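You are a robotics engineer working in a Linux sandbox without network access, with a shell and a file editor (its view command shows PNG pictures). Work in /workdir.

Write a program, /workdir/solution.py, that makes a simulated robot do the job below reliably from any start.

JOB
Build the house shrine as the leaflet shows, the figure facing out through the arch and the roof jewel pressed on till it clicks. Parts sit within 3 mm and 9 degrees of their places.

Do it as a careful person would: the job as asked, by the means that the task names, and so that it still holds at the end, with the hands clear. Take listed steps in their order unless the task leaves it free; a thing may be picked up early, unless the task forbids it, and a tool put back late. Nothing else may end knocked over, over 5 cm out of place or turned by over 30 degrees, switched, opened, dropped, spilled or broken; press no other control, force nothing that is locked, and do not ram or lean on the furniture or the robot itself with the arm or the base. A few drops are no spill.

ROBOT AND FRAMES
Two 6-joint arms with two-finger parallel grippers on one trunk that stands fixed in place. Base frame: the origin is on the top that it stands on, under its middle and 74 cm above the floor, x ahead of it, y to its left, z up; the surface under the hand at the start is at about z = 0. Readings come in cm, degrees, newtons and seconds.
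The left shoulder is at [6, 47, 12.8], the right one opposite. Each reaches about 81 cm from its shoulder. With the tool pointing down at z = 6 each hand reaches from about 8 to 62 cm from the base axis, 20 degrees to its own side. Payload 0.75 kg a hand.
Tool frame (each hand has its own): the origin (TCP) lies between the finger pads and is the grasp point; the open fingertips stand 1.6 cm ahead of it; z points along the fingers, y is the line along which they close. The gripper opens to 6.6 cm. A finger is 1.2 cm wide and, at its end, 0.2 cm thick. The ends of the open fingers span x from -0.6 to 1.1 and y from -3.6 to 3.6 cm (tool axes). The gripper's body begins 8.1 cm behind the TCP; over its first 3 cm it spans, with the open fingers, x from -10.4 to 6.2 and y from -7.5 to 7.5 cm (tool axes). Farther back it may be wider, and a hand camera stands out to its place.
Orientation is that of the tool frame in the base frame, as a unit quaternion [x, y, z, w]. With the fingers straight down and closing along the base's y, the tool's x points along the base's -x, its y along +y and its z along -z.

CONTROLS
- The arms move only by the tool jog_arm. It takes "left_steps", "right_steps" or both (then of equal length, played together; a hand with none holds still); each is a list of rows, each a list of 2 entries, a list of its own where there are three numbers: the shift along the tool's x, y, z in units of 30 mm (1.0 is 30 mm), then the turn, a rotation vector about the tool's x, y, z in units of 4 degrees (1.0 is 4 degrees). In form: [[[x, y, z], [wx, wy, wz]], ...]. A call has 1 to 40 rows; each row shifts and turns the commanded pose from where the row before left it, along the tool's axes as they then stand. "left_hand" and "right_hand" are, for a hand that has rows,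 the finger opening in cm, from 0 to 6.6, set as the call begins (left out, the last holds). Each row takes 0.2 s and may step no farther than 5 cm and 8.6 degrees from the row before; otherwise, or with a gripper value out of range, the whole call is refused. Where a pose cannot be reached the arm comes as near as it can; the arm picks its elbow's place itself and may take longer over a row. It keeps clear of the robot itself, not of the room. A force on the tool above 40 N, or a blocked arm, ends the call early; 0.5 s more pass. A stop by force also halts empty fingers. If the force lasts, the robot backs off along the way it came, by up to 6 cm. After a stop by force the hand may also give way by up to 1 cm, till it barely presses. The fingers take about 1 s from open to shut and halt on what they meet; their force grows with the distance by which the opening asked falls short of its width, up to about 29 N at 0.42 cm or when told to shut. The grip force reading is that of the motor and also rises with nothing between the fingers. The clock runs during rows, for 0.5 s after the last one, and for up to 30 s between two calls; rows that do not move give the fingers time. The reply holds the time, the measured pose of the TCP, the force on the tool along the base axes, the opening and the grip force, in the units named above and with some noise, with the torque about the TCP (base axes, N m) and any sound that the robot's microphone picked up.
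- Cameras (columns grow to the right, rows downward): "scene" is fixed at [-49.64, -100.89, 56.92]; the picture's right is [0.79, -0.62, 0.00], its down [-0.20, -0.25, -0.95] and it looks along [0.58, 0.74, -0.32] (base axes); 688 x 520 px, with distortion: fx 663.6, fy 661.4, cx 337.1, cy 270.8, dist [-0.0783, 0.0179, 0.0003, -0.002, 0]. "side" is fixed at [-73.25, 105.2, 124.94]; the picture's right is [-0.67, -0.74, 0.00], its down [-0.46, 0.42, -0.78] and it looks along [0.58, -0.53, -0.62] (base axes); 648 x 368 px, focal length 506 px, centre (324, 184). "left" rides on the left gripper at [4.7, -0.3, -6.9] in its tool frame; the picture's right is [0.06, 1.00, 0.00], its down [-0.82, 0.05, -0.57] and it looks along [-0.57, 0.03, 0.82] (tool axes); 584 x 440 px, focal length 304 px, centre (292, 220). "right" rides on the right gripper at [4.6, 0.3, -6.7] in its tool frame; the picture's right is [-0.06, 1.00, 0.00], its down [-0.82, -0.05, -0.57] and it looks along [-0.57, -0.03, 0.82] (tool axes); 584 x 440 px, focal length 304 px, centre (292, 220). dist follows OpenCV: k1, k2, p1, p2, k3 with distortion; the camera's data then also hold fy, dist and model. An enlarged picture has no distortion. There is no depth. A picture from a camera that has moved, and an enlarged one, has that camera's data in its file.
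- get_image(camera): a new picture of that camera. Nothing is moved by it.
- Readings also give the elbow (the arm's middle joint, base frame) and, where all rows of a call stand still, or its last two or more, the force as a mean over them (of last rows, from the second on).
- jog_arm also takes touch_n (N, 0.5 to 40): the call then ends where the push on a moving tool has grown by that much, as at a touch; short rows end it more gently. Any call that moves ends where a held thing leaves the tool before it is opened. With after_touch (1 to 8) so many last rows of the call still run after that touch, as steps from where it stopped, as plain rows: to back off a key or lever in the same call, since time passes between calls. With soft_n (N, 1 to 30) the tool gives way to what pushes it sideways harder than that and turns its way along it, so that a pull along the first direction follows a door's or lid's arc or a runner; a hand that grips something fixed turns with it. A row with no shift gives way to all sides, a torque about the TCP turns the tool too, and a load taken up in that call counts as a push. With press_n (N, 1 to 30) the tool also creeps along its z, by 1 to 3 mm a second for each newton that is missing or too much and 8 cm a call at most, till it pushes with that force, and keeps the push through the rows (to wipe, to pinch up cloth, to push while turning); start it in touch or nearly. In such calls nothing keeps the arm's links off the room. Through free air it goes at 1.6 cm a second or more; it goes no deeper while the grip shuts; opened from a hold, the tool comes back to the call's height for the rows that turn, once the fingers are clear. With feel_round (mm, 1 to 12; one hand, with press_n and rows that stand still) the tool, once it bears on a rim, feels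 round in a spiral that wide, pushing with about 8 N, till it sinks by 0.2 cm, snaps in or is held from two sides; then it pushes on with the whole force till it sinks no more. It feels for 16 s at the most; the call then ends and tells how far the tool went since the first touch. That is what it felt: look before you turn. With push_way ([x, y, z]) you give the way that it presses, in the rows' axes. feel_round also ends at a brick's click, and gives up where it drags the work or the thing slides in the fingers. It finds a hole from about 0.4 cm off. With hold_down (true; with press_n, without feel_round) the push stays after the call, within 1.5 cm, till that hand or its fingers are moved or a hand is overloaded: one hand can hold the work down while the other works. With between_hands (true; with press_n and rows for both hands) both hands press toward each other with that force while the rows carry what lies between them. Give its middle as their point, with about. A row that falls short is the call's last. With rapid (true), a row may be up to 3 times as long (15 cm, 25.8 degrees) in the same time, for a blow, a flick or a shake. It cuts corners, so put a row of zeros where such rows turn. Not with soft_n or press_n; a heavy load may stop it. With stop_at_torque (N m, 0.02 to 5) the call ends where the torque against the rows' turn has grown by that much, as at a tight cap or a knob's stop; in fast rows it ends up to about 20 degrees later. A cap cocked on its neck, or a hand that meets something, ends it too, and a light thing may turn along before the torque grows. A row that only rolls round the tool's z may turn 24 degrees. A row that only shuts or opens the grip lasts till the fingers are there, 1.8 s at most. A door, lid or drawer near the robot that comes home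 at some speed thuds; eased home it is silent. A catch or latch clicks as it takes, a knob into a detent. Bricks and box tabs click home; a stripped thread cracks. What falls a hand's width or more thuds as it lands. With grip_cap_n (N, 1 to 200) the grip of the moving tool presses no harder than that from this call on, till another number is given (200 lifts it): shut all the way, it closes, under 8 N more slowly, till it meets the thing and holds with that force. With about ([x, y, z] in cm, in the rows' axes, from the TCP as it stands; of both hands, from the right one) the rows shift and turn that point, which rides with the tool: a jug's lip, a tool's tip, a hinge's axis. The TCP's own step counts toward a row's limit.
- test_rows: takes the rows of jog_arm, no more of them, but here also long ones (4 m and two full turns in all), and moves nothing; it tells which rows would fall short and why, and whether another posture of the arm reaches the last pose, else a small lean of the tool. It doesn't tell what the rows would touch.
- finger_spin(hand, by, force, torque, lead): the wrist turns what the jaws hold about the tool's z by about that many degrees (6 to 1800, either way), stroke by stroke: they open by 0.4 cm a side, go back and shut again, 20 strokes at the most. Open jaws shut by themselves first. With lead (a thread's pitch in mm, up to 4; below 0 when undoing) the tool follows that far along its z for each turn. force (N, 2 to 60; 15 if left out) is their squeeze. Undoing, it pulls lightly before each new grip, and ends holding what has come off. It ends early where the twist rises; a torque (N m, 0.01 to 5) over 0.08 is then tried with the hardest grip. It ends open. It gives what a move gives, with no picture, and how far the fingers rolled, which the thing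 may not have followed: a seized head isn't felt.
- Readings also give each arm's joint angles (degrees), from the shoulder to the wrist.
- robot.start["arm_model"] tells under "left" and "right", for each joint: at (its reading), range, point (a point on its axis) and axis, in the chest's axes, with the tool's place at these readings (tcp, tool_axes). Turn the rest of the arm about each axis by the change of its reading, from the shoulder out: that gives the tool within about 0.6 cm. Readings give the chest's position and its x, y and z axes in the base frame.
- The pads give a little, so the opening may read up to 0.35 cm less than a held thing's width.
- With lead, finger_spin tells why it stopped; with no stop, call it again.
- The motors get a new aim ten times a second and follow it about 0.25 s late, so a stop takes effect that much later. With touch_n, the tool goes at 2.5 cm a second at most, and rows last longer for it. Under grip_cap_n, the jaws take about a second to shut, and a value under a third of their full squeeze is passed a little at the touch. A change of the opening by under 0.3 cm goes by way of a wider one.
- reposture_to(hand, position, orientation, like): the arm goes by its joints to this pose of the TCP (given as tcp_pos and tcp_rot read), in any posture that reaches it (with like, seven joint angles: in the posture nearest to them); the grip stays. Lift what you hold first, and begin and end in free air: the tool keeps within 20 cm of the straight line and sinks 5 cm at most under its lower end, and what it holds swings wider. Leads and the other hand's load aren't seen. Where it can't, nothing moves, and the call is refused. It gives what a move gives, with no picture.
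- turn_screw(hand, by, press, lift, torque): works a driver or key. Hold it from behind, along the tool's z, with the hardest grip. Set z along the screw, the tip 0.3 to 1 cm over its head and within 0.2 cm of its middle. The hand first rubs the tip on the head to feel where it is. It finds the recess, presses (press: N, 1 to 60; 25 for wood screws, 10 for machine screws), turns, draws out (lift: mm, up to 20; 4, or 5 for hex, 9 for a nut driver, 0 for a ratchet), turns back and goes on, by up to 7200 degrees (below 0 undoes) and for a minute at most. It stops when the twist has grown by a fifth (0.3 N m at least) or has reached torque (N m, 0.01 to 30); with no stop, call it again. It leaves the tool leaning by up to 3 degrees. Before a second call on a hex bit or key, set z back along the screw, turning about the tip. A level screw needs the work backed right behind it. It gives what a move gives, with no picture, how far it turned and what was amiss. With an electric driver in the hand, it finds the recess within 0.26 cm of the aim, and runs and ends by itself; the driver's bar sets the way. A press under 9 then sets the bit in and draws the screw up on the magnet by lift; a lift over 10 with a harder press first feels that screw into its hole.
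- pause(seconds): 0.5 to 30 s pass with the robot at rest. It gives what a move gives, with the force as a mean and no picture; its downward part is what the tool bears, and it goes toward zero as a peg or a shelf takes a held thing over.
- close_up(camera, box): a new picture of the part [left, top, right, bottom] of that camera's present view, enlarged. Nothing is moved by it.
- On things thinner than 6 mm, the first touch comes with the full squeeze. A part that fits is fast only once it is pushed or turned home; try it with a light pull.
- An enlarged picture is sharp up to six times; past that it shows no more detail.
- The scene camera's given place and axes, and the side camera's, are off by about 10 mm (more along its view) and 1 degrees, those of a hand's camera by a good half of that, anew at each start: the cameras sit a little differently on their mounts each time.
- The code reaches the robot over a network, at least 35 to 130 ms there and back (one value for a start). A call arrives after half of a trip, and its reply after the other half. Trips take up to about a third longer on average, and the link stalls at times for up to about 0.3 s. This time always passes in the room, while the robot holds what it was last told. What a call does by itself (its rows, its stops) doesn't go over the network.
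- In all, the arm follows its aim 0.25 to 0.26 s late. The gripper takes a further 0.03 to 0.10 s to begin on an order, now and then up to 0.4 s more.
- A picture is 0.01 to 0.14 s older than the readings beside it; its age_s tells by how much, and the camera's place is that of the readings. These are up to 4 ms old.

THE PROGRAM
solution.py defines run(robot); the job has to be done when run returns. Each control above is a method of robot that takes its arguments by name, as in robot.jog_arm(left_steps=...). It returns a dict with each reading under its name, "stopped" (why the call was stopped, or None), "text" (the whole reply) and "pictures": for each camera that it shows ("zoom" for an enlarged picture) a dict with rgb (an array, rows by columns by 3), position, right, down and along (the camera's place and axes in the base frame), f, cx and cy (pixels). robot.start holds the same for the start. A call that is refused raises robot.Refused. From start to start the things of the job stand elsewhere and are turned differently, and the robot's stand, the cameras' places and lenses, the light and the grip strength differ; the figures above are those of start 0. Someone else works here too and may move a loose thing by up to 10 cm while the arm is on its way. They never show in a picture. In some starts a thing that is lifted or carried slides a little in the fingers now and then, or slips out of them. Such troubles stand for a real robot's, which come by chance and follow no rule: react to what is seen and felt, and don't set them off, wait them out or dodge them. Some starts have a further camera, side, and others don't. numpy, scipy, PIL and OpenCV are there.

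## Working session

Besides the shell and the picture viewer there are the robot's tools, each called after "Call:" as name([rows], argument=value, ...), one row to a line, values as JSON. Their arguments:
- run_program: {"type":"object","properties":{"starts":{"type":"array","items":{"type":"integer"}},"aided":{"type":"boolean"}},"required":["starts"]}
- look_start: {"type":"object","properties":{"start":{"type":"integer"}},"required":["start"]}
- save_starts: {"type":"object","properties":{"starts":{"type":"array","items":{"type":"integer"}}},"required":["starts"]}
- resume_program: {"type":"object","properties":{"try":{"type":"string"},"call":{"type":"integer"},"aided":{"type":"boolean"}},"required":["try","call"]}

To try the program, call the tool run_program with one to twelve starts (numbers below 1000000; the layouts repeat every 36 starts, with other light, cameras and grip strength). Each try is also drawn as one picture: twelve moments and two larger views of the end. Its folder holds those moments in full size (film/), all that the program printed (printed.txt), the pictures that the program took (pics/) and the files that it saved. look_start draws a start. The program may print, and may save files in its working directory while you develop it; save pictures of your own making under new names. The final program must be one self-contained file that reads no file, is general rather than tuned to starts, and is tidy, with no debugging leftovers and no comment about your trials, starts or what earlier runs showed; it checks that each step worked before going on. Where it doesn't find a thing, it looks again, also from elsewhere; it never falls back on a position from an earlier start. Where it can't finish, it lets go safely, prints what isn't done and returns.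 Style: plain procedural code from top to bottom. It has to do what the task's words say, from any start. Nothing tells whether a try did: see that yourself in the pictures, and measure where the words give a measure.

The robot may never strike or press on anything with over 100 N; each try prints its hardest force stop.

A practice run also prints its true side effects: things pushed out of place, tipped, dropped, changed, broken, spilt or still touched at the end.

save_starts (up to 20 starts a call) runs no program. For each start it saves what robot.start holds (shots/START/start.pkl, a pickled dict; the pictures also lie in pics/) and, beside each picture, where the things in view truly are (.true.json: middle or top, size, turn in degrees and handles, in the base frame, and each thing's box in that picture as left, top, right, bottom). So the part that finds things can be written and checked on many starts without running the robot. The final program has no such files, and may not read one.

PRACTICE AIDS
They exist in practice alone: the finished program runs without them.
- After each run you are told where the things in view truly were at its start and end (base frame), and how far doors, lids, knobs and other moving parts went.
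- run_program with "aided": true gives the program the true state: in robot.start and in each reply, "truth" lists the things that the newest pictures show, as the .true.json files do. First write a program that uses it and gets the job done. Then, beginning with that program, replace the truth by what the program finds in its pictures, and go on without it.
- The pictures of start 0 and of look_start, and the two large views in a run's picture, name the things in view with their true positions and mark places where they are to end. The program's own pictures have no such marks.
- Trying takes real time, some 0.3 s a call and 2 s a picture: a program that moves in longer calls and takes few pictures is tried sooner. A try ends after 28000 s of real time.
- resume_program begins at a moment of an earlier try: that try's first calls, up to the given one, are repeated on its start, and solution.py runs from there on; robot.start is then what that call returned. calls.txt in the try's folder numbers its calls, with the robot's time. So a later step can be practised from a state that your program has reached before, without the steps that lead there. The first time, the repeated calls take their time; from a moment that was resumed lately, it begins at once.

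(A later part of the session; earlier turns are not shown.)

View /tmp/a.png

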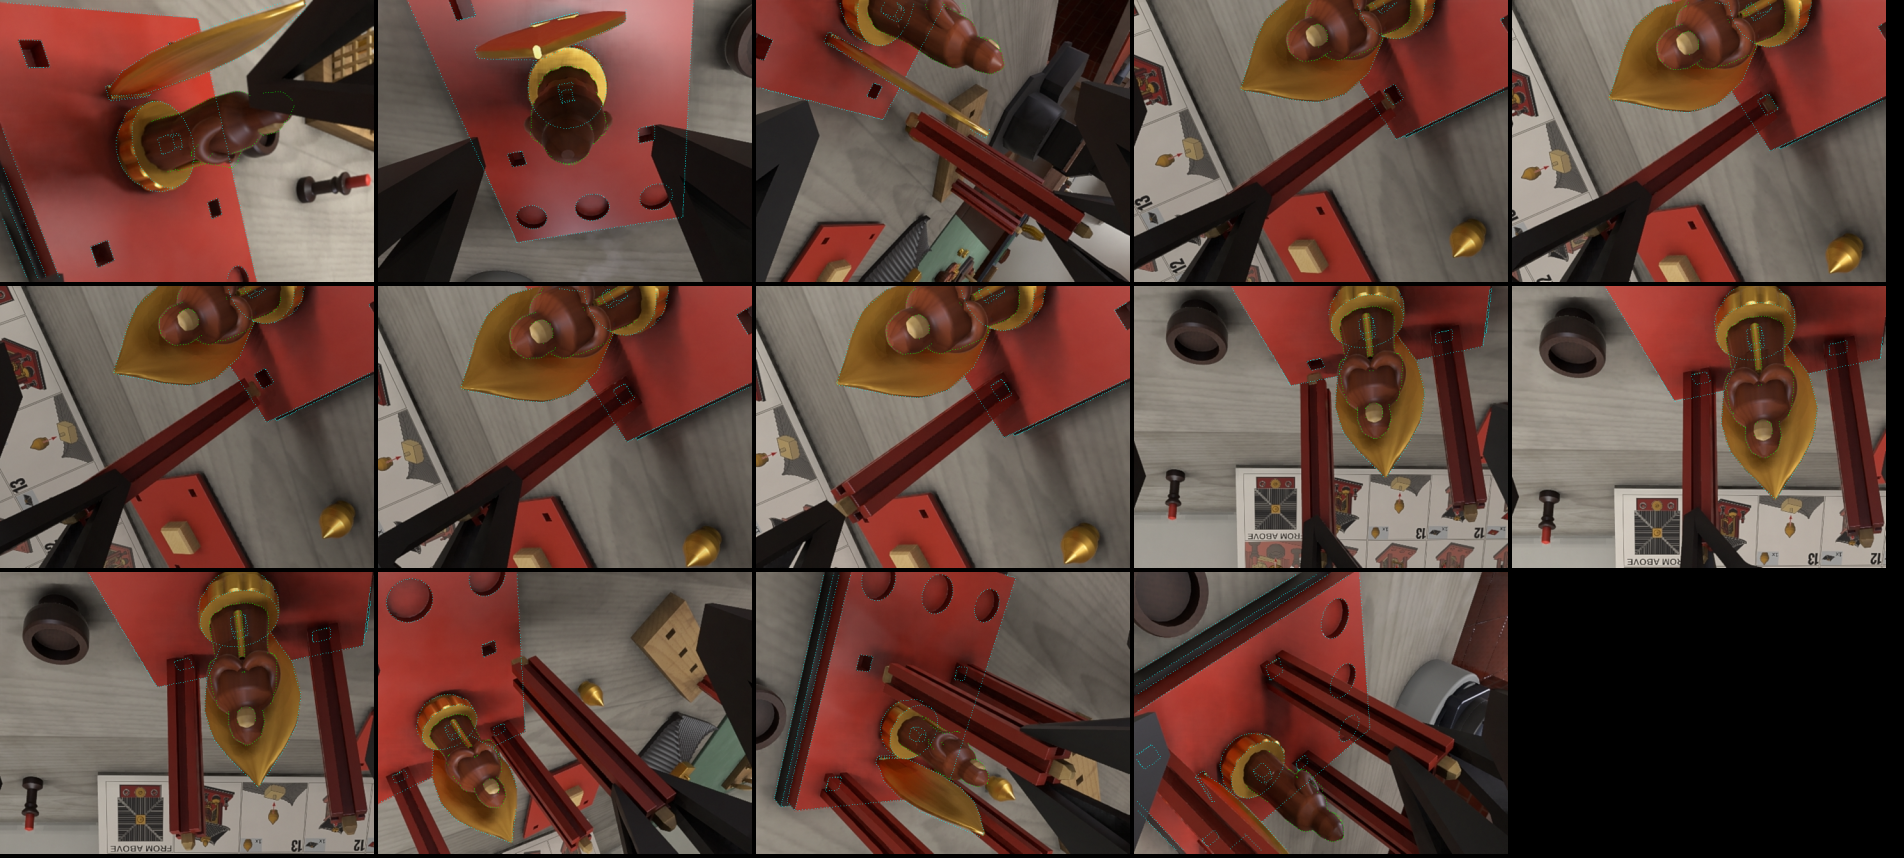

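```bash
cd /workdir; md5sum solution.py solution_044.py; diff -r src src_044 && echo same; wc -l src/*.py
```

```text
cc0d5ba50e2206fee6ddaebc877ba844  solution.py
cc0d5ba50e2206fee6ddaebc877ba844  solution_044.py
same
   134 src/a_geom.py
    56 src/b_kin.py
   308 src/c_vision.py
    90 src/d_models.py
   172 src/e_arm.py
   215 src/f_plan.py
   334 src/g_find.py
    98 src/h_learn.py
   250 src/i_grip.py
   357 src/j_handle.py
   315 src/k_build.py
    37 src/l_main.py
  2366 total
```

```bash
cd /workdir; cat src/k_build.py
```

```text
# ---------------------------------------------------------------- seating the parts

POSTS = ['post 1', 'post 2', 'post 3', 'post 4']
PANELS = {'plain': POSTS[:2], 'lattice 1': POSTS[::2], 'lattice 2': POSTS[1::2], 'arch': POSTS[2:]}
# The parts that each part stands on or in; the others stand on the base itself.
SUPPORTS = dict(PANELS, figure=['lotus'], lid=['bowl'], ceiling=POSTS, roof=['ceiling'], jewel=['roof'])
# How far a part may lie off its known place in the hand, in cm along and degrees about the tool's axes.
CARRIED, MEASURED, PUSHED = ((0.2, 0.1, 0.2), (0.7, 2.0, 0.7)), ((0.1, 0.04, 0.1), (0.4, 0.8, 0.4)), ((0.06, 0.03, 0.08), (0.3, 2.0, 0.3))


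def nearest_turn(name, T, like):
    """The equivalent of a part's pose that is turned most like another."""
    turns = GRIPS[kind_of(name)].turns
    off = yaw_of(like) - yaw_of(T)
    return T @ flat(0, 0, 0, off if turns == ROUND else off - wrap(off, 360 / len(turns)))


def seat_of(name):
    """Where a part has to go, given how its supports stand."""
    seat, supports = SEATS[name], SUPPORTS.get(name, [])
    if not supports:
        return THINGS['base'] @ seat
    meant, found = [], []
    for support in supports:
        point = seat[:3, 3] + (0, 0, GRIPS[kind_of(name)].depth)
        if len(supports) > 1:
            point[:2] = SEATS[support][:2, 3] + 0.16 * (name in PANELS) * (seat - SEATS[support])[:2, 3]
        meant.append(point)
        found.append(apply(STORED['base'][support] @ inv(SEATS[support]), point))
    meant, found = np.array(meant), np.array(found)
    a, b = ((p - p.mean(0)) @ (1, 1j, 0) for p in (meant, found))
    turn = np.degrees(np.angle(np.vdot(a, b))) if len(supports) > 1 else yaw_of(STORED['base'][supports[0]]) * (0.5 if name == 'figure' else 1)
    return THINGS['base'] @ moved(seat, np.mean(found - meant, axis=0)) @ flat(0, 0, 0, turn)


def key_points(name, T):
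    """The points of a part at a pose, and of its seat, that a camera should see."""
    kind = kind_of(name)
    a, b, _, _, _ = BLOCKS[kind][0]
    ring = np.array([(i * a, j * b, 0) for i, j in CORNERS]) * (0.7 if BLOCKS[kind][0][4] else 1.05)
    top = min(BLOCKS[kind][-1][3], GRIPS[kind].tip)
    mouth = raised(THINGS['base'] @ SEATS[name], GRIPS[kind].depth + 0.1)
    return np.r_[apply(T, ring + (0, 0, 0.5)), apply(T, ring + (0, 0, top)), apply(mouth, ring)]


def skewed_look(h, points, give):
    """A picture, placed by what is known of the arm's error at the shrine; give is the share of that error that may be left."""
    view = dict(look(h, points), skew=ARM[h]['skew'], give=give)
    move_view(view, view['skew'])
    return view


def observe(h, name, T, stay, move, give=1.0):
    """Pictures of a part at the shrine: by the other hand from where it is and from a new place, and last by the hand at the part."""
    arm, g, points = ARM[h], other(h), key_points(name, T)
    centre, size = points.mean(0), norm(np.ptp(points, axis=0))
    frame = np.r_[points + (2.5, 2.5, 1.5), points - (2.5, 2.5, 2.5), points + (2.5, -2.5, 0), points - (2.5, -2.5, 0)]
    views = [skewed_look(g, frame, give)] if stay else []
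    if move:
        if ARM[g]['gap'] < WIDE - 0.5:
            set_gap(g, WIDE, 2)
        hand, depth = hand_balls(GRIPS[kind_of(name)].opening, arm['held']), T[2, 3] - (THINGS['base'] @ SEATS[name])[2, 3]
        spare = np.concatenate([np.concatenate(arm_balls(h, inverse(h, raised(arm['tool'], z)), hand)) for z in (-depth, -depth / 2, 3)])
        ways = [camera(g)['T'][:3, 3] - centre] + [arm['tool'][:3, 0]] * (name in FLAT) if stay else [arm['tool'][:3, 1]]
        face(g, points, far=(14 + 0.5 * size, 22 + 0.7 * size), rise=(10, 35) if name in ('ceiling', 'roof') else (22, 48), skip=[name],
             unlike=[centre + direction * (1, 1, 0) for direction in ways], spare=spare)
        ARM[g]['skew'] = np.eye(4)
        views.append(skewed_look(g, frame, max(give, 1.0)))
    for view in views:
        then = forward(h, view['partner'])
        view.update(drift=then @ inv(arm['tool']), hand=view['hand'] + [(fingers(arm['gap']), arm['skew'] @ then)])
    return views + [dict(skewed_look(h, frame, give), drift=np.eye(4))]


def anchor(view, name, guess, pivot, others):
    """Move a view so that it shows the shrine where that is noted. Gives the camera as a body that may give about the pivot."""
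    base, shift, turn = THINGS['base'], 0.3 * view['give'], 0.5 * view['give']
    found = locate([view], whole('base', [name]), base, spread(shift, turn, lever=pivot - base[:3, 3]), others + [(SHAPES[kind_of(name)], guess)])
    view['anchored'] = found['share'] > 0.5
    M = base @ inv(found['T']) if view['anchored'] else np.eye(4)
    move_view(view, M)
    return dict(body(None, pose(pivot), spread(shift, turn)), T=M @ pose(pivot))


def support_body(views, name, scene):
    """A support as a body to be fitted. A post stands upright in its hole, or leans outward where the views clearly show that."""
    doubt, found = spread(0.05, (0.8, 0.8, 2.0)), []
    if name not in POSTS:
        return body(SHAPES[kind_of(name)], flat(*THINGS[name][:3, 3], yaw_of(THINGS[name])), doubt)
    i, j = CORNERS[POSTS.index(name)]
    foot = THINGS['base'] @ raised(SEATS[name], 1)
    for axis, degrees in [('x', 0)] + [(axis, sign * lean) for axis, sign in (('x', -j), ('y', i)) for lean in (3.5, 5.5, 7.5)]:
        found.append(body(SHAPES['post'], foot @ pose(R=rot(axis, degrees)) @ flat(0, 0, -1, yaw_of(STORED['base'][name])), doubt))
        fit([view for view in views if view['anchored']], found[-1:], scene)
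        if found[0]['share'] > 0.7 or found[0]['counts'][:, 1].sum() < 40:
            break
    best = max(found, key=lambda b: b['share'])
    return best if best['share'] > max(0.7, found[0]['share'] + 0.15) else found[0]


def leaning():
    return [post for post in POSTS if post in STORED['base'] and lean_of(STORED['base'][post]) > 2.8]


def gauge(name, views, guess, doubt, held, least, yaws=(0,)):
    """Measure a part at the shrine together with its supports and the errors of the arms. Gives its pose, or None where less than
    the least share of its edges is found."""
    base, model, supports = THINGS['base'], SHAPES[kind_of(name)], SUPPORTS.get(name, [])
    others, pivot = beside(base, ['base', name] + list(STORED['base'])), key_points(name, guess)[-4:].mean(0)
    cameras = [anchor(view, name, guess, pivot, others) for view in views]
    keep = [n for n, view in enumerate(views) if view['anchored'] or held and view is views[-1]]
    if len(keep) < 1 + held:
        return None
    views, cameras = [views[n] for n in keep], [cameras[n] for n in keep]
    ride = cameras[-1]['T'] @ pose(-pivot) if held else np.eye(4)
    wider = doubt + spread(0.12 * views[-1]['give'], 0.2)
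    part = recognise(views, model, ride @ guess, wider, yaws, others + [(whole('base', [name]), base)])
    part.update(guess=guess if len(yaws) == 1 else inv(ride) @ part['T'], doubt=doubt, held=held)
    bodies = [part, body(whole('base', [name] + supports), base, spread(0.005, 0.02))]
    bodies += [support_body(views, s, others + [(model, part['T']), (whole('base', [name, s]), base)]) for s in supports]
    fit(views, bodies, others, cameras, (9, 6, 4, 3, 2.5) if name in PANELS else (6, 4, 3, 2.5))
    if part['share'] < least:
        return None
    for support, b in zip(supports, bodies[2:]):
        STORED['base'][support] = nearest_turn(support, inv(base) @ b['T'], SEATS[support])
    for view, b in zip(views, cameras):
        ARM[view['arm']]['skew'] = b['T'] @ pose(-pivot) @ view['skew']
    put('base', base)
    return part['T']


def measure_held(h, stay, move, doubt, give, least=0.45, yaws=(0,)):
    """Find how the held part lies in the hand, and how the hand stands to the shrine. Tells whether the part was seen."""
    arm, name = ARM[h], ARM[h]['held'][0]
    views = observe(h, name, held_pose(h), stay, move, give)
    if slipped(h):
        raise Trouble('the %s has slipped from the fingers' % name)
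    tool, T = arm['skew'] @ arm['tool'], held_pose(h)
    T = gauge(name, views, T, spread(*doubt, tool[:3, :3], apply(tool, PINCH) - T[:3, 3]), True, least, yaws)
    if T is not None:
        arm['held'] = (name, inv(arm['skew'] @ arm['tool']) @ T)
    return T is not None


def goal_of(h, seat):
    """The tool's pose, as it is read, when the held part sits in the seat; the way up from it is truest at the part's present height."""
    name, inside = ARM[h]['held']
    up = np.clip((held_pose(h) - seat)[2, 3], 0, GRIPS[kind_of(name)].depth)
    return raised(inv(ARM[h]['skew']) @ raised(nearest_turn(name, seat, held_pose(h)), up) @ inv(inside), -up)


def misfit(name, T):
    """How far a part's pose is off its seat: sideways, upward (cm) and turned (degrees)."""
    seat = seat_of(name)
    off = between(seat, nearest_turn(name, T, seat))
    return norm(off[:2]), off[2], np.degrees(norm(off[3:]))


def line_up(h, roving):
    """Measure the held part over its seat and learn the stroke that will take it in; a roving partner looks from two new places.
    Gives the seat."""
    name = ARM[h]['held'][0]
    depth, yaws = GRIPS[kind_of(name)].depth, dict(lotus=(-30, -15, 0, 15, 30), figure=(-20, 0, 20)).get(name, [0])
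    if not any(measure_held(h, n > 0 or not roving, n > 0 or roving, [np.multiply(d, 1 + n) for d in CARRIED], 1 + n / 2, yaws=yaws) for n in range(3)):
        raise Trouble('the %s is not seen at the shrine' % name)
    if leaning():
        raise Trouble('the %s leans' % leaning()[0])
    goal = goal_of(h, seat_of(name))
    poise(h, raised(goal, depth - 0.3), ARM[h]['held'][1][:3, 3], 2.4)
    for _ in range(3):
        stroke(h, goal, depth + 1.0)
    if not (measure_held(h, True, roving, MEASURED, 0.4, yaws=[yaw / 2 for yaw in yaws]) or measure_held(h, True, True, CARRIED, 1.0, 0.35, yaws)):
        raise Trouble('the %s is not seen over its seat' % name)
    stroke(h, goal_of(h, seat_of(name)), depth + 0.7)
    return seat_of(name)


def feed_panel(h, seat):
    """Feed a panel down its grooves. Tells whether both have taken it: one that has missed turns in the fingers or pushes a post aside."""
    name, inside = ARM[h]['held']
    for _ in range(10):
        if not (measure_held(h, True, False, PUSHED, 0.3, 0.35) or measure_held(h, True, True, PUSHED, 1.0, 0.3)):
            return False
        goal, tops = goal_of(h, seat), [apply(THINGS[post], (0, 0, 13)) for post in PANELS[name]]
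        height, twist = height_over(h, goal), np.degrees(between(inside, ARM[h]['held'][1])[4])
        if abs(twist) > 1.6 or (norm(tops[0] - tops[1]) - 9) * height / 12 > 0.22:
            return False
        if height < 9.6:
            glide(h, goal, 0.7)
            return True
        if height > 11.72:
            moves = bear_down(h, goal, height - 0.2, 0.22) < height - 0.08
        elif height > 11.2:
            moves = bear_down(h, goal, height - 0.7, 0.35) < height - 0.48
        else:
            moves = glide(h, goal, 8.7) < 9.5
        if not moves:
            return False
    return False


def click_home(h):
    """Press the held jewel on, a little harder each time, till it clicks."""
    for force in (6, 9, 12):
        if not LINK['clicked']:
            press(h, force)


def insert(h, seat, fall):
    """Lower the lined-up part into its seat. Tells whether it can be let go there, to sink by no more than the given fall."""
    name = ARM[h]['held'][0]
    depth = GRIPS[kind_of(name)].depth
    start = depth + (0.6 if name in PANELS else 0.35)
    stroke(h, goal_of(h, seat), start, [start - z for z in (0.0, 0.2, 0.35, 0.5, 0.7)])
    if name in PANELS and not feed_panel(h, seat):
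        return False
    bear_down(h, goal_of(h, seat), -0.2)
    if LINK['clicked']:
        return True
    measure_held(h, True, False, PUSHED, 0.4, 0.35)
    side, up, _ = misfit(name, held_pose(h))
    if name in PANELS:
        return True
    if side > 0.35 or up > depth - 0.27:
        return False
    if name == 'jewel':
        click_home(h)
        return LINK['clicked'] or up < 0.25
    if up > 0.2:
        press(h, 6)
    return misfit(name, held_pose(h))[1] < fall


def right_post(post):
    """Push a leaning post back with the shut fingers of a free hand, till it stands up."""
    outward = unit(THINGS[post][:3, 2] * (1, 1, 0))
    start = moved(THINGS['base'] @ SEATS[post], 4.4 * outward)
    _, h, hold = choose_grip('prod', start, LIFT, {**THINGS, 'prod': start})
    if h and hover(h, start @ hold, GRIPS['prod'].opening) and sight(h, post):
        upright = THINGS['base'] @ SEATS[post]
        goal, space = moved(upright, 4.4 * outward) @ hold, obstacles(h, things={post: upright}, partner=False)
        if lower_hand(h, goal) < 0.35:
            for push in np.arange(0.4, 4.5, 0.4):
                if clearance(h, ARM[h]['q'], hand_balls(ARM[h]['gap']), space)[0] > 0.45:
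                    sink(h, moved(goal, -push * outward), [0.0])
        lift_hand(h, LIFT)
    STORED['base'][post] = SEATS[post]
    put('base', level(THINGS['base']))


def set_in(h):
    """Take the held part to the shrine, and try till it is in its seat."""
    name = ARM[h]['held'][0]
    for post in leaning():
        right_post(post)
    kind, seat = kind_of(name), seat_of(name)
    away = unit((seat - THINGS['base'] @ SEATS['halo'])[:3, 3] * (1, 1, 0)) * (kind in ('lotus', 'figure', 'post'))
    carry(h, seat, seat_rise(name), away + (0, 0, GRIPS[kind].depth + 2.8))
    for attempt in range(10):
        seat = line_up(h, attempt % 2 == 0)
        if insert(h, seat, 0.35 + 0.1 * attempt):
            return
        lift_hand(h, GRIPS[kind].depth + 2.0 - height_over(h, goal_of(h, seat)))
    raise Trouble('the %s does not go into its seat' % name)


def confirm(h, name):
    """Look at a part that has been let go, and note how it stands on the shrine. Tells whether it is in its seat."""
    guess, limits = nearest_turn(name, seat_of(name), THINGS[name]), np.array((0.3, 0.15, 2) if name in LARGE else (0.3, 0.3, 8))
    for n in range(3):
        T = gauge(name, observe(h, name, guess, True, n > 0), guess, spread(0.12 * (1 + n), 1.5 * (1 + n)), False, 0.5 - 0.1 * n)
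        if T is not None and (n == 2 or np.all(misfit(name, T) < limits)):
            base = THINGS['base']
            STORED['base'][name] = nearest_turn(name, inv(base) @ T, SEATS[name])
            put('base', level(nudge(base, sum(between(base, inv(ARM[g]['skew']) @ base) for g in SIDE) / 4)))
            return np.all(misfit(name, THINGS[name]) < limits + (0.05, 0.05, 1)) and not leaning()
    LOST[name] = THINGS.pop(name)[:3, 3]
    return False


def fetch(name):
    """Take a part up from wherever it is. Gives the hand."""
    find_lost()
    seat, rise = seat_of(name), seat_rise(name)
    for first in (True, False, False):
        movable = first and name in SMALL and name not in STORED['base'] or lean_of(THINGS[name]) > 45
        if movable and choose_grip(name, seat, rise, THINGS)[0] > (7 if name in SMALL else 40):
            shift_aside(name, THINGS['base'])
    h = grasp(name, seat, rise)
    draw_up(h)
    return h


def seat_part(name):
    """Put a part in its place on the shrine."""
    for attempt in range(4):
        try:
            if attempt:
                if holder():
                    draw_up(holder())
                find_lost()
                look_after_base()
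            h = holder() or fetch(name)
            if ARM[h]['style'] in EDGEWISE:
                h = hand_over(h, seat_of(name))
            set_in(h)
            release(h)
            seated = confirm(h, name)
            if LINK['clicked'] if name == 'jewel' else seated:
                return
        except Trouble as trouble:
            print(trouble)
    raise Trouble('the %s is not in its seat' % name)
```

```bash
cd /workdir; grep -n "def face" -A48 src/*.py | cut -d- -f3- | head -90; grep -n "figure" src/*.py | cut -c1-260
```

```text
src/f_plan.py:213:def face(h, points, **wishes):
    """Move a hand to where its camera sees the points, if it can."""
    return any(go(h, q, 3, [2.0]) for q in vantages(h, points, **wishes)[:5])
src/d_models.py:51:    figure=[turned(profile, 'robe', squash=0.8) for profile in (
src/d_models.py:78:    figure=[(1.7, 1.5, 0, 5.6, 1.2), (0.9, 0.9, 0, 7.4, 0.9)], post=[(0.9, 0.9, 1, 13, 0), (0.4, 0.4, 0, 14, 0)],
src/g_find.py:13:SPINS = dict(base=(0, 180), rack=(0, 180), holder=(0, 180), figure=range(0, 360, 20), lotus=range(0, 90, 12), roof=range(0, 90, 10),
src/g_find.py:18:SMALL = ['figure', 'candlestick 1', 'candlestick 2', 'bowl', 'lotus', 'lid', 'jewel']
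src/g_find.py:203:        for rise in ((50, 75), (30, 55), (30, 70))[:3 if kind == 'figure' else 2]:
src/i_grip.py:8:    'halo': flat(0, 5.7, DECK - 1), 'lotus': flat(0, PEG, DECK), 'figure': flat(0, PEG, DECK + 1.7),
src/i_grip.py:16:STEEP = dict(post=(50, 65, -50, -65), candlestick=(48, 60, -45), figure=(48, 60, -45), jewel=(45,))
src/i_grip.py:17:STATIONS = dict(post=(3.5, 7.0, 10.5), candlestick=(2.1, 5.3), figure=(2.4,), jewel=(1.4,))
src/i_grip.py:25:    lotus=Grip(0.5, 4.35, 6.2, range(0, 90, 15), QUARTERS, 0.9), figure=Grip(3.7, 2.9, 5.2, ROUND, [0], 0.9),
src/k_build.py:8:SUPPORTS = dict(PANELS, figure=['lotus'], lid=['bowl'], ceiling=POSTS, roof=['ceiling'], jewel=['roof'])
src/k_build.py:34:    turn = np.degrees(np.angle(np.vdot(a, b))) if len(supports) > 1 else yaw_of(STORED['base'][supports[0]]) * (0.5 if name == 'figure' else 1)
src/k_build.py:165:    depth, yaws = GRIPS[kind_of(name)].depth, dict(lotus=(-30, -15, 0, 15, 30), figure=(-20, 0, 20)).get(name, [0])
src/k_build.py:259:    away = unit((seat - THINGS['base'] @ SEATS['halo'])[:3, 3] * (1, 1, 0)) * (kind in ('lotus', 'figure', 'post'))
```

```bash
cd /workdir; cat exp/log.py; cat build.sh; grep -n "def recognise" -A22 src/c_vision.py; grep -n "def fit" -A60 src/c_vision.py
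```

```text
# ---- development logging (not part of the final program)
import os, resource, pickle, time, traceback, zlib
np.set_printoptions(precision=2, suppress=True, linewidth=200)
DEV = dict(calls=0, n=0, out=None)
DEG = np.array([1, 1, 1, 57.296, 57.296, 57.296])
_print = print


def print(*a):
    if DEV['out'] is None:
        DEV['out'] = open('trace.txt', 'a')
    _print('%6.1f #%d' % (LINK['reply']['time_s'], DEV['calls']), *a, file=DEV['out'], flush=True)
    if 'MOCK' in globals():
        _print('%6.1f' % LINK['reply']['time_s'], *a, flush=True)


class Counted:
    def __init__(s, robot):
        s.r, s.start, s.Refused = robot, robot.start, robot.Refused

    def __getattr__(s, k):
        def f(**a):
            r = getattr(s.r, k)(**a)
            DEV['calls'] += 1
            extra = [l for l in r['text'].split('\n') if not l.startswith(('left_', 'right_', 'chest', 'time_s'))]
            if k == 'jog_arm' and (r['stopped'] or any('sound' in l or 'hear' in l or 'click' in l or 'thud' in l for l in extra)):
                print('   !!', (r['stopped'] or '')[:90], [l for l in extra if 'heard' in l])
                DEV['score'] += '!' if r['stopped'] else '~'
            if k == 'jog_arm' and 'out of reach' in r['text']:
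                print('   ?? short', [l[:200] for l in extra if 'out of reach' in l], [np.round(ARM[h]['q']) for h in SIDE])
                DEV['score'] += '?'
            return r
        return f


def slim(v):
    return {k: (cv2.imencode('.jpg', x, [1, 93, cv2.IMWRITE_JPEG_SAMPLING_FACTOR, cv2.IMWRITE_JPEG_SAMPLING_FACTOR_444])[1] if k == 'img' else x)
            for k, x in v.items() if k not in ('layers', 'hand')}


def state():
    return dict(ARM=ARM, SHOULDER=SHOULDER, THINGS=THINGS, STORED=STORED, ROOM=ROOM, SEEN=SEEN, LOST=LOST, calls=DEV['calls'])


def checkpoint(tag):
    pickle.dump(state(), open('state_%s.pkl' % tag.replace(' ', ''), 'wb'))
    if 'MOCK' in globals():
        pickle.dump(MOCK.__dict__, open('mock_%s.pkl' % tag.replace(' ', ''), 'wb'))
    print('CHECKPOINT', tag, 'cpu %.0f' % time.process_time())


def load_state(path):
    S = pickle.load(open(path, 'rb'))
    for h in SIDE:
        ARM[h].update(S['ARM'][h])
        SHOULDER[h][:] = S['SHOULDER'][h]
    for k in ('THINGS', 'STORED', 'ROOM', 'SEEN', 'LOST'):
        globals()[k].clear()
        globals()[k].update(S[k])
    DEV['calls'] = S['calls']


def record(kind, **data):
    DEV['n'] += 1
    os.makedirs('rec', exist_ok=True)
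    pickle.dump(dict(data, kind=kind), open('rec/%03d_%s_%s.pkl' % (DEV['n'], kind, data.get('name', '').replace(' ', '')), 'wb'))
    return DEV['n']


def wrapped(name):
    def put_in(f):
        inner = globals()[name]
        globals()[name] = lambda *a, **k: f(inner, *a, **k)
    return put_in


def miss_of(h, goal):
    point, tool = ARM[h]['stance']['point'], ARM[h]['tool']
    R = THINGS['base'][:3, :3] if 'base' in THINGS else np.eye(3)
    return np.r_[(apply(tool, point) - apply(goal, point)) @ R, np.degrees(between(goal, tool)[3:]) @ R]


@wrapped('gauge')
def _(inner, name, views, guess, doubt, held, least, yaws=(0,)):
    before, vs, seen = pickle.dumps(state()), [dict(slim(v), hands=[T for _, T in v['hand']]) for v in views], {}
    old = globals()['fit']

    def spy(views, bodies, *a):
        C = old(views, bodies, *a)
        seen.update(part=bodies[0], C=C, views=views, bodies=bodies)
        return C
    globals()['fit'] = spy
    T = inner(name, views, guess, doubt, held, least, yaws)
    globals()['fit'] = old
    n = record('gauge', name=name, views=vs, guess=guess, doubt=doubt, yaws=yaws, held=held, least=least, state=before, T=T)
    part, marks = seen['part'], ''.join('+' if v.get('anchored') else '-' for v in views)
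    if len(seen['bodies']) > 1:
        B, seat = inv(THINGS['base']), seat_of(name)
        off = between(B @ seat, B @ nearest_turn(name, part['T'], seat)) * DEG
        tops = [apply(B @ THINGS[s], (0, 0, 13))[:2] - SEATS[s][:2, 3] for s in PANELS.get(name, [])]
        print('  gauge', n, name, marks, 'OK' if T is not None else 'LOW', '%.2f' % part['share'], np.round(part['counts'][:, 0] / np.maximum(part['counts'][:, 1], 1), 2),
              'moved', between(B @ guess, B @ part['T']) * DEG, 'off', off, *tops)
    else:
        print('  gauge', n, name, 'FAILED', marks)
    return T


@wrapped('examine')
def _(inner, name, T):
    before = pickle.dumps(state())
    old = globals()['recognise']

    def spy(views, *a):
        b = old(views, *a)
        print('  examined', name, np.round(b['T'][:3, 3], 2), round(yaw_of(b['T']), 1), len(views), 'share %.2f suits %.2f' % (b['share'], b['suits']))
        return b
    globals()['recognise'] = spy
    try:
        views, found = inner(name, T)
    finally:
        globals()['recognise'] = old
    record('examine', name=name, views=[slim(v) for v in views], guess=T, T=found, state=before)
    return views, found


@wrapped('peaks')
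def _(inner, cells, name, *a):
    score, T = inner(cells, name, *a)
    if a:
        print(name, 'peak %.2f' % score, T[:2, 3])
    return score, T


@wrapped('sight')
def _(inner, h, name):
    owner = owner_of(name)
    T, before, seen = THINGS[owner], pickle.dumps(state()), {}
    old = globals()['locate']

    def spy(views, *a):
        seen.update(view=slim(views[0]), found=old(views, *a))
        return seen['found']
    globals()['locate'] = spy
    there = inner(h, name)
    globals()['locate'] = old
    n = record('sight', name=name, h=h, views=[seen['view']], state=before, T=seen['found']['T'])
    print('  sight', n, name, h, there, 'share %.2f suits %.2f' % (seen['found']['share'], seen['found']['suits']), between(T, seen['found']['T']) * DEG)
    return there


@wrapped('poise')
def _(inner, h, goal, point, height):
    calls = DEV['calls']
    inner(h, goal, point, height)
    print('  poise', DEV['calls'] - calls, miss_of(h, goal), 'q', np.round(ARM[h]['q']))


@wrapped('sink')
def _(inner, h, goal, heights, *a, **k):
    height = inner(h, goal, heights, *a, **k)
    m = miss_of(h, goal)
    print('    sink %.2f: %.2f' % (heights[-1], height), m[[0, 1, 3, 4, 5]], 'fz', LINK['reply'][h + '_ft_force'][2])
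    return height


@wrapped('press')
def _(inner, h, force):
    before = apply(ARM[h]['tool'], ARM[h]['stance']['point'])
    inner(h, force)
    print('    press', force, apply(ARM[h]['tool'], ARM[h]['stance']['point']) - before, LINK['reply'][h + '_ft_force'], LINK['clicked'])


for _name in ('insert', 'feed_panel', 'confirm'):
    @wrapped(_name)
    def _(inner, *a, _name=_name):
        result = inner(*a)
        print('  >>', _name, result)
        DEV['score'] += dict(insert='.x', feed_panel=('', 'f'), confirm=('', 'C'))[_name][not result]
        return result


@wrapped('grasp')
def _(inner, name, target, rise):
    h = inner(name, target, rise)
    print('  grasped', name, h, 'gap', ARM[h]['gap'], LINK['reply'][h + '_gripper_force'], 'tilt %.0f' % (180 - lean_of(ARM[h]['tool'])))
    return h


@wrapped('right_post')
def _(inner, post):
    print('  righting', post, apply(STORED['base'][post], (0, 0, 13))[:2] - SEATS[post][:2, 3])
    DEV['score'] += 'R'
    inner(post)


@wrapped('building_site')
def _(inner):
    site, blockers = inner()
    print('site', THINGS['base'][:2, 3], round(yaw_of(THINGS['base'])), '->', site[:2, 3], round(yaw_of(site)), blockers)
    return site, blockers


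@wrapped('seat_part')
def _(inner, name):
    if DEV.get('parts') and kind_of(name) not in DEV['parts'] or name in STORED['base']:
        return
    if LINK['reply']['time_s'] > DEV['limit']:
        raise Trouble('time limit')
    print('=====', name)
    DEV['score'] += ' ' + name[:2]
    try:
        inner(name)
    except Exception:
        print(traceback.format_exc())
        raise
    checkpoint(name)
    if name == DEV.get('last'):
        raise Trouble('last part')


@wrapped('prepare_site')
def _(inner):
    if not STORED['base']:
        checkpoint('survey')
        inner()
        checkpoint('site')


@wrapped('connect')
def _(inner, robot):
    if DEV.get('resume'):
        LINK['robot'], LINK['reply'] = robot, robot.start
    else:
        inner(robot)


@wrapped('learn_arms')
def _(inner):
    if not DEV.get('resume'):
        return inner()
    load_state(DEV['resume'])
    take_in(LINK['robot'].start)
    return []


@wrapped('run')
def _(inner, robot):
    DEV.update(score='', limit=DEV.get('limit', 3000))
    tag = os.environ.get('FROM')
    if tag:
        MOCK.__dict__.update(pickle.load(open('mock_%s.pkl' % tag.replace(' ', ''), 'rb')))
        MOCK.cpu = 0
        MOCK.start.update(MOCK.reply())
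        DEV.update(resume='state_%s.pkl' % tag.replace(' ', ''), last=os.environ.get('TO'))
    inner(Counted(robot))
    _print('built', len(STORED['base']), LINK['clicked'], DEV['score'], 'cpu %.0f' % time.process_time(), 'MB', resource.getrusage(0).ru_maxrss // 1024)
#!/bin/bash
cd /workdir; cat src/*.py $@ > solution.py; python -m py_compile solution.py && wc -l solution.py
297:def recognise(views, model, guess, doubt, yaws, others=()):
298-    """Locate a model at each of several turns about its own axis; gives the likeliest body."""
299-    first = locate(views, model, guess, doubt, others)
300-    if len(yaws) == 1:
301-        return first
302-    lean = 0.3 if lean_of(guess) < 8 else 2.0
303-    doubt = spread(np.minimum(np.sqrt(np.diag(doubt)[:3]), 0.25), 0) + spread(0, (lean, lean, 5), first['T'][:3, :3])
304-    found = [locate(views, model, first['T'] @ flat(0, 0, 0, yaw), doubt, others) for yaw in yaws]
305-    best = max(found, key=lambda b: merit(b, others))
306-    best['guess'] = best['T']
307-    fit(best['views'], [best], others, loose_cameras(views, best['T'][:3, 3]), (4, 4, 3, 2.5))
308-    return best
176:def fit(views, bodies, others=(), cameras=(), reaches=(6, 4, 3, 2.5)):
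177-    """Refine the bodies' poses, and those of the cameras if given, on the edges of the views. A held body comes first, and
178-    rides with the last camera. Each body is told the share of its edges that was found."""
179-    everything = bodies + list(cameras)
180-    links = np.eye(6 * len(everything))
181-    if bodies[0]['held']:
182-        links[:6, -6:] = -levered((cameras[-1]['T'] - bodies[0]['T'])[:3, 3])
183-    prior = links.T @ block_diag(*[np.linalg.inv(b['doubt']) for b in everything]) @ links
184-    for reach in reaches:
185-        found = []
186-        for (i, b), (j, view) in product(enumerate(bodies), enumerate(views)):
187-            rest = [(c['model'], c['T']) for c in bodies if c is not b]
188-            marks = outline(view, b['model'], placed(b, view), rest + list(others) + view['hand'])
189-            if len(marks['points']) > 5 and (i == 0 or view['anchored']):
190-                found.append((i, j, marks) + match(view, marks, placed(b, view), reach))
191-        for _ in range(4):
192-            H, g = prior.copy(), prior @ np.concatenate([between(b['T'], b['guess']) for b in everything])
193-            tally = np.zeros((len(bodies), len(views), 2))
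194-            for i, j, marks, target, weight in found:
195-                T = placed(bodies[i], views[j])
196-                points = apply(T, marks['points'])
197-                miss = np.sum((target - project(views[j], points)) * marks['across'], axis=1)
198-                J = np.zeros((len(miss), len(everything), 6))
199-                J[:, i] = pixel_rates(views[j], points, marks['across'], T[:3, 3])
200-                J[:, i, 3:] -= np.outer(marks['round'] * (J[:, i, 3:] @ T[:3, 2]), T[:3, 2])
201-                if cameras:
202-                    J[:, len(bodies) + j] = -pixel_rates(views[j], points, marks['across'], cameras[j]['T'][:3, 3])
203-                J, w = J.reshape(len(miss), -1), weight / (1 + (miss / (0.3 * reach)) ** 2) ** 2 / (1.0 + 0.02 * len(miss))
204-                H, g = H + J.T @ (J * w[:, None]), g + J.T @ (w * miss)
205-                tally[i, j] = np.sum(weight * (np.abs(miss) < 1.5)), len(miss)
206-            for n, (b, step) in enumerate(zip(everything, np.linalg.solve(H, g).reshape(-1, 6))):
207-                b['T'], before = nudge(b['T'], step), b['T']
208-                if n >= len(bodies):
209-                    move_view(views[n - len(bodies)], b['T'] @ inv(before))
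210-    for b, counts in zip(bodies, tally):
211-        b['share'], b['counts'] = counts[:, 0].sum() / max(counts[:, 1].sum(), 10), counts
212-
213-
214-def ramp(x, low, high):
215-    return np.clip((x - low) / (high - low), 0, 1)
216-
217-
218-def lighting(view):
219-    """For each pixel, the share of the usual light that falls round it."""
220-    coarse = cv2.resize(np.float32(view['img']) / view['white'], None, fx=18 / view['f'], fy=18 / view['f'], interpolation=cv2.INTER_AREA)
221-    return cv2.resize(np.clip(percentile_filter(coarse.max(2), 75, 9), 0.55, 1), view['img'].shape[1::-1])
222-
223-
224-def sharp_tints(view):
225-    r, g, b = cv2.split(cv2.GaussianBlur(view['img'].astype(np.float32), (0, 0), 0.7) / view['white'])
226-    warm, sunny = (r - g) / (r + g + 0.25), (g - b) / (g + b + 0.25)
227-    lit = ramp(r, 0.36, 0.5)
228-    red = ramp(warm, 0.08, 0.16) * ramp(warm - 0.8 * sunny, -0.02, 0.04) * lit
229-    yellow = ramp(sunny, 0.05, 0.11) * (lit - red)
230-    dark = ramp(-(r + g + b) / 3 / lighting(view), -0.66, -0.46) * (1 - red - yellow)
231-    return cv2.merge([red, yellow, dark, ramp(b, 0.9, 1.6)])
232-
233-
234-def tints(view, blur):
235-    """How reddish, yellowish, dark and bright each pixel is."""
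236-    return cached(view, ('tints', blur), lambda: cv2.GaussianBlur(cached(view, 'tints', lambda: sharp_tints(view)), (0, 0), blur))
```

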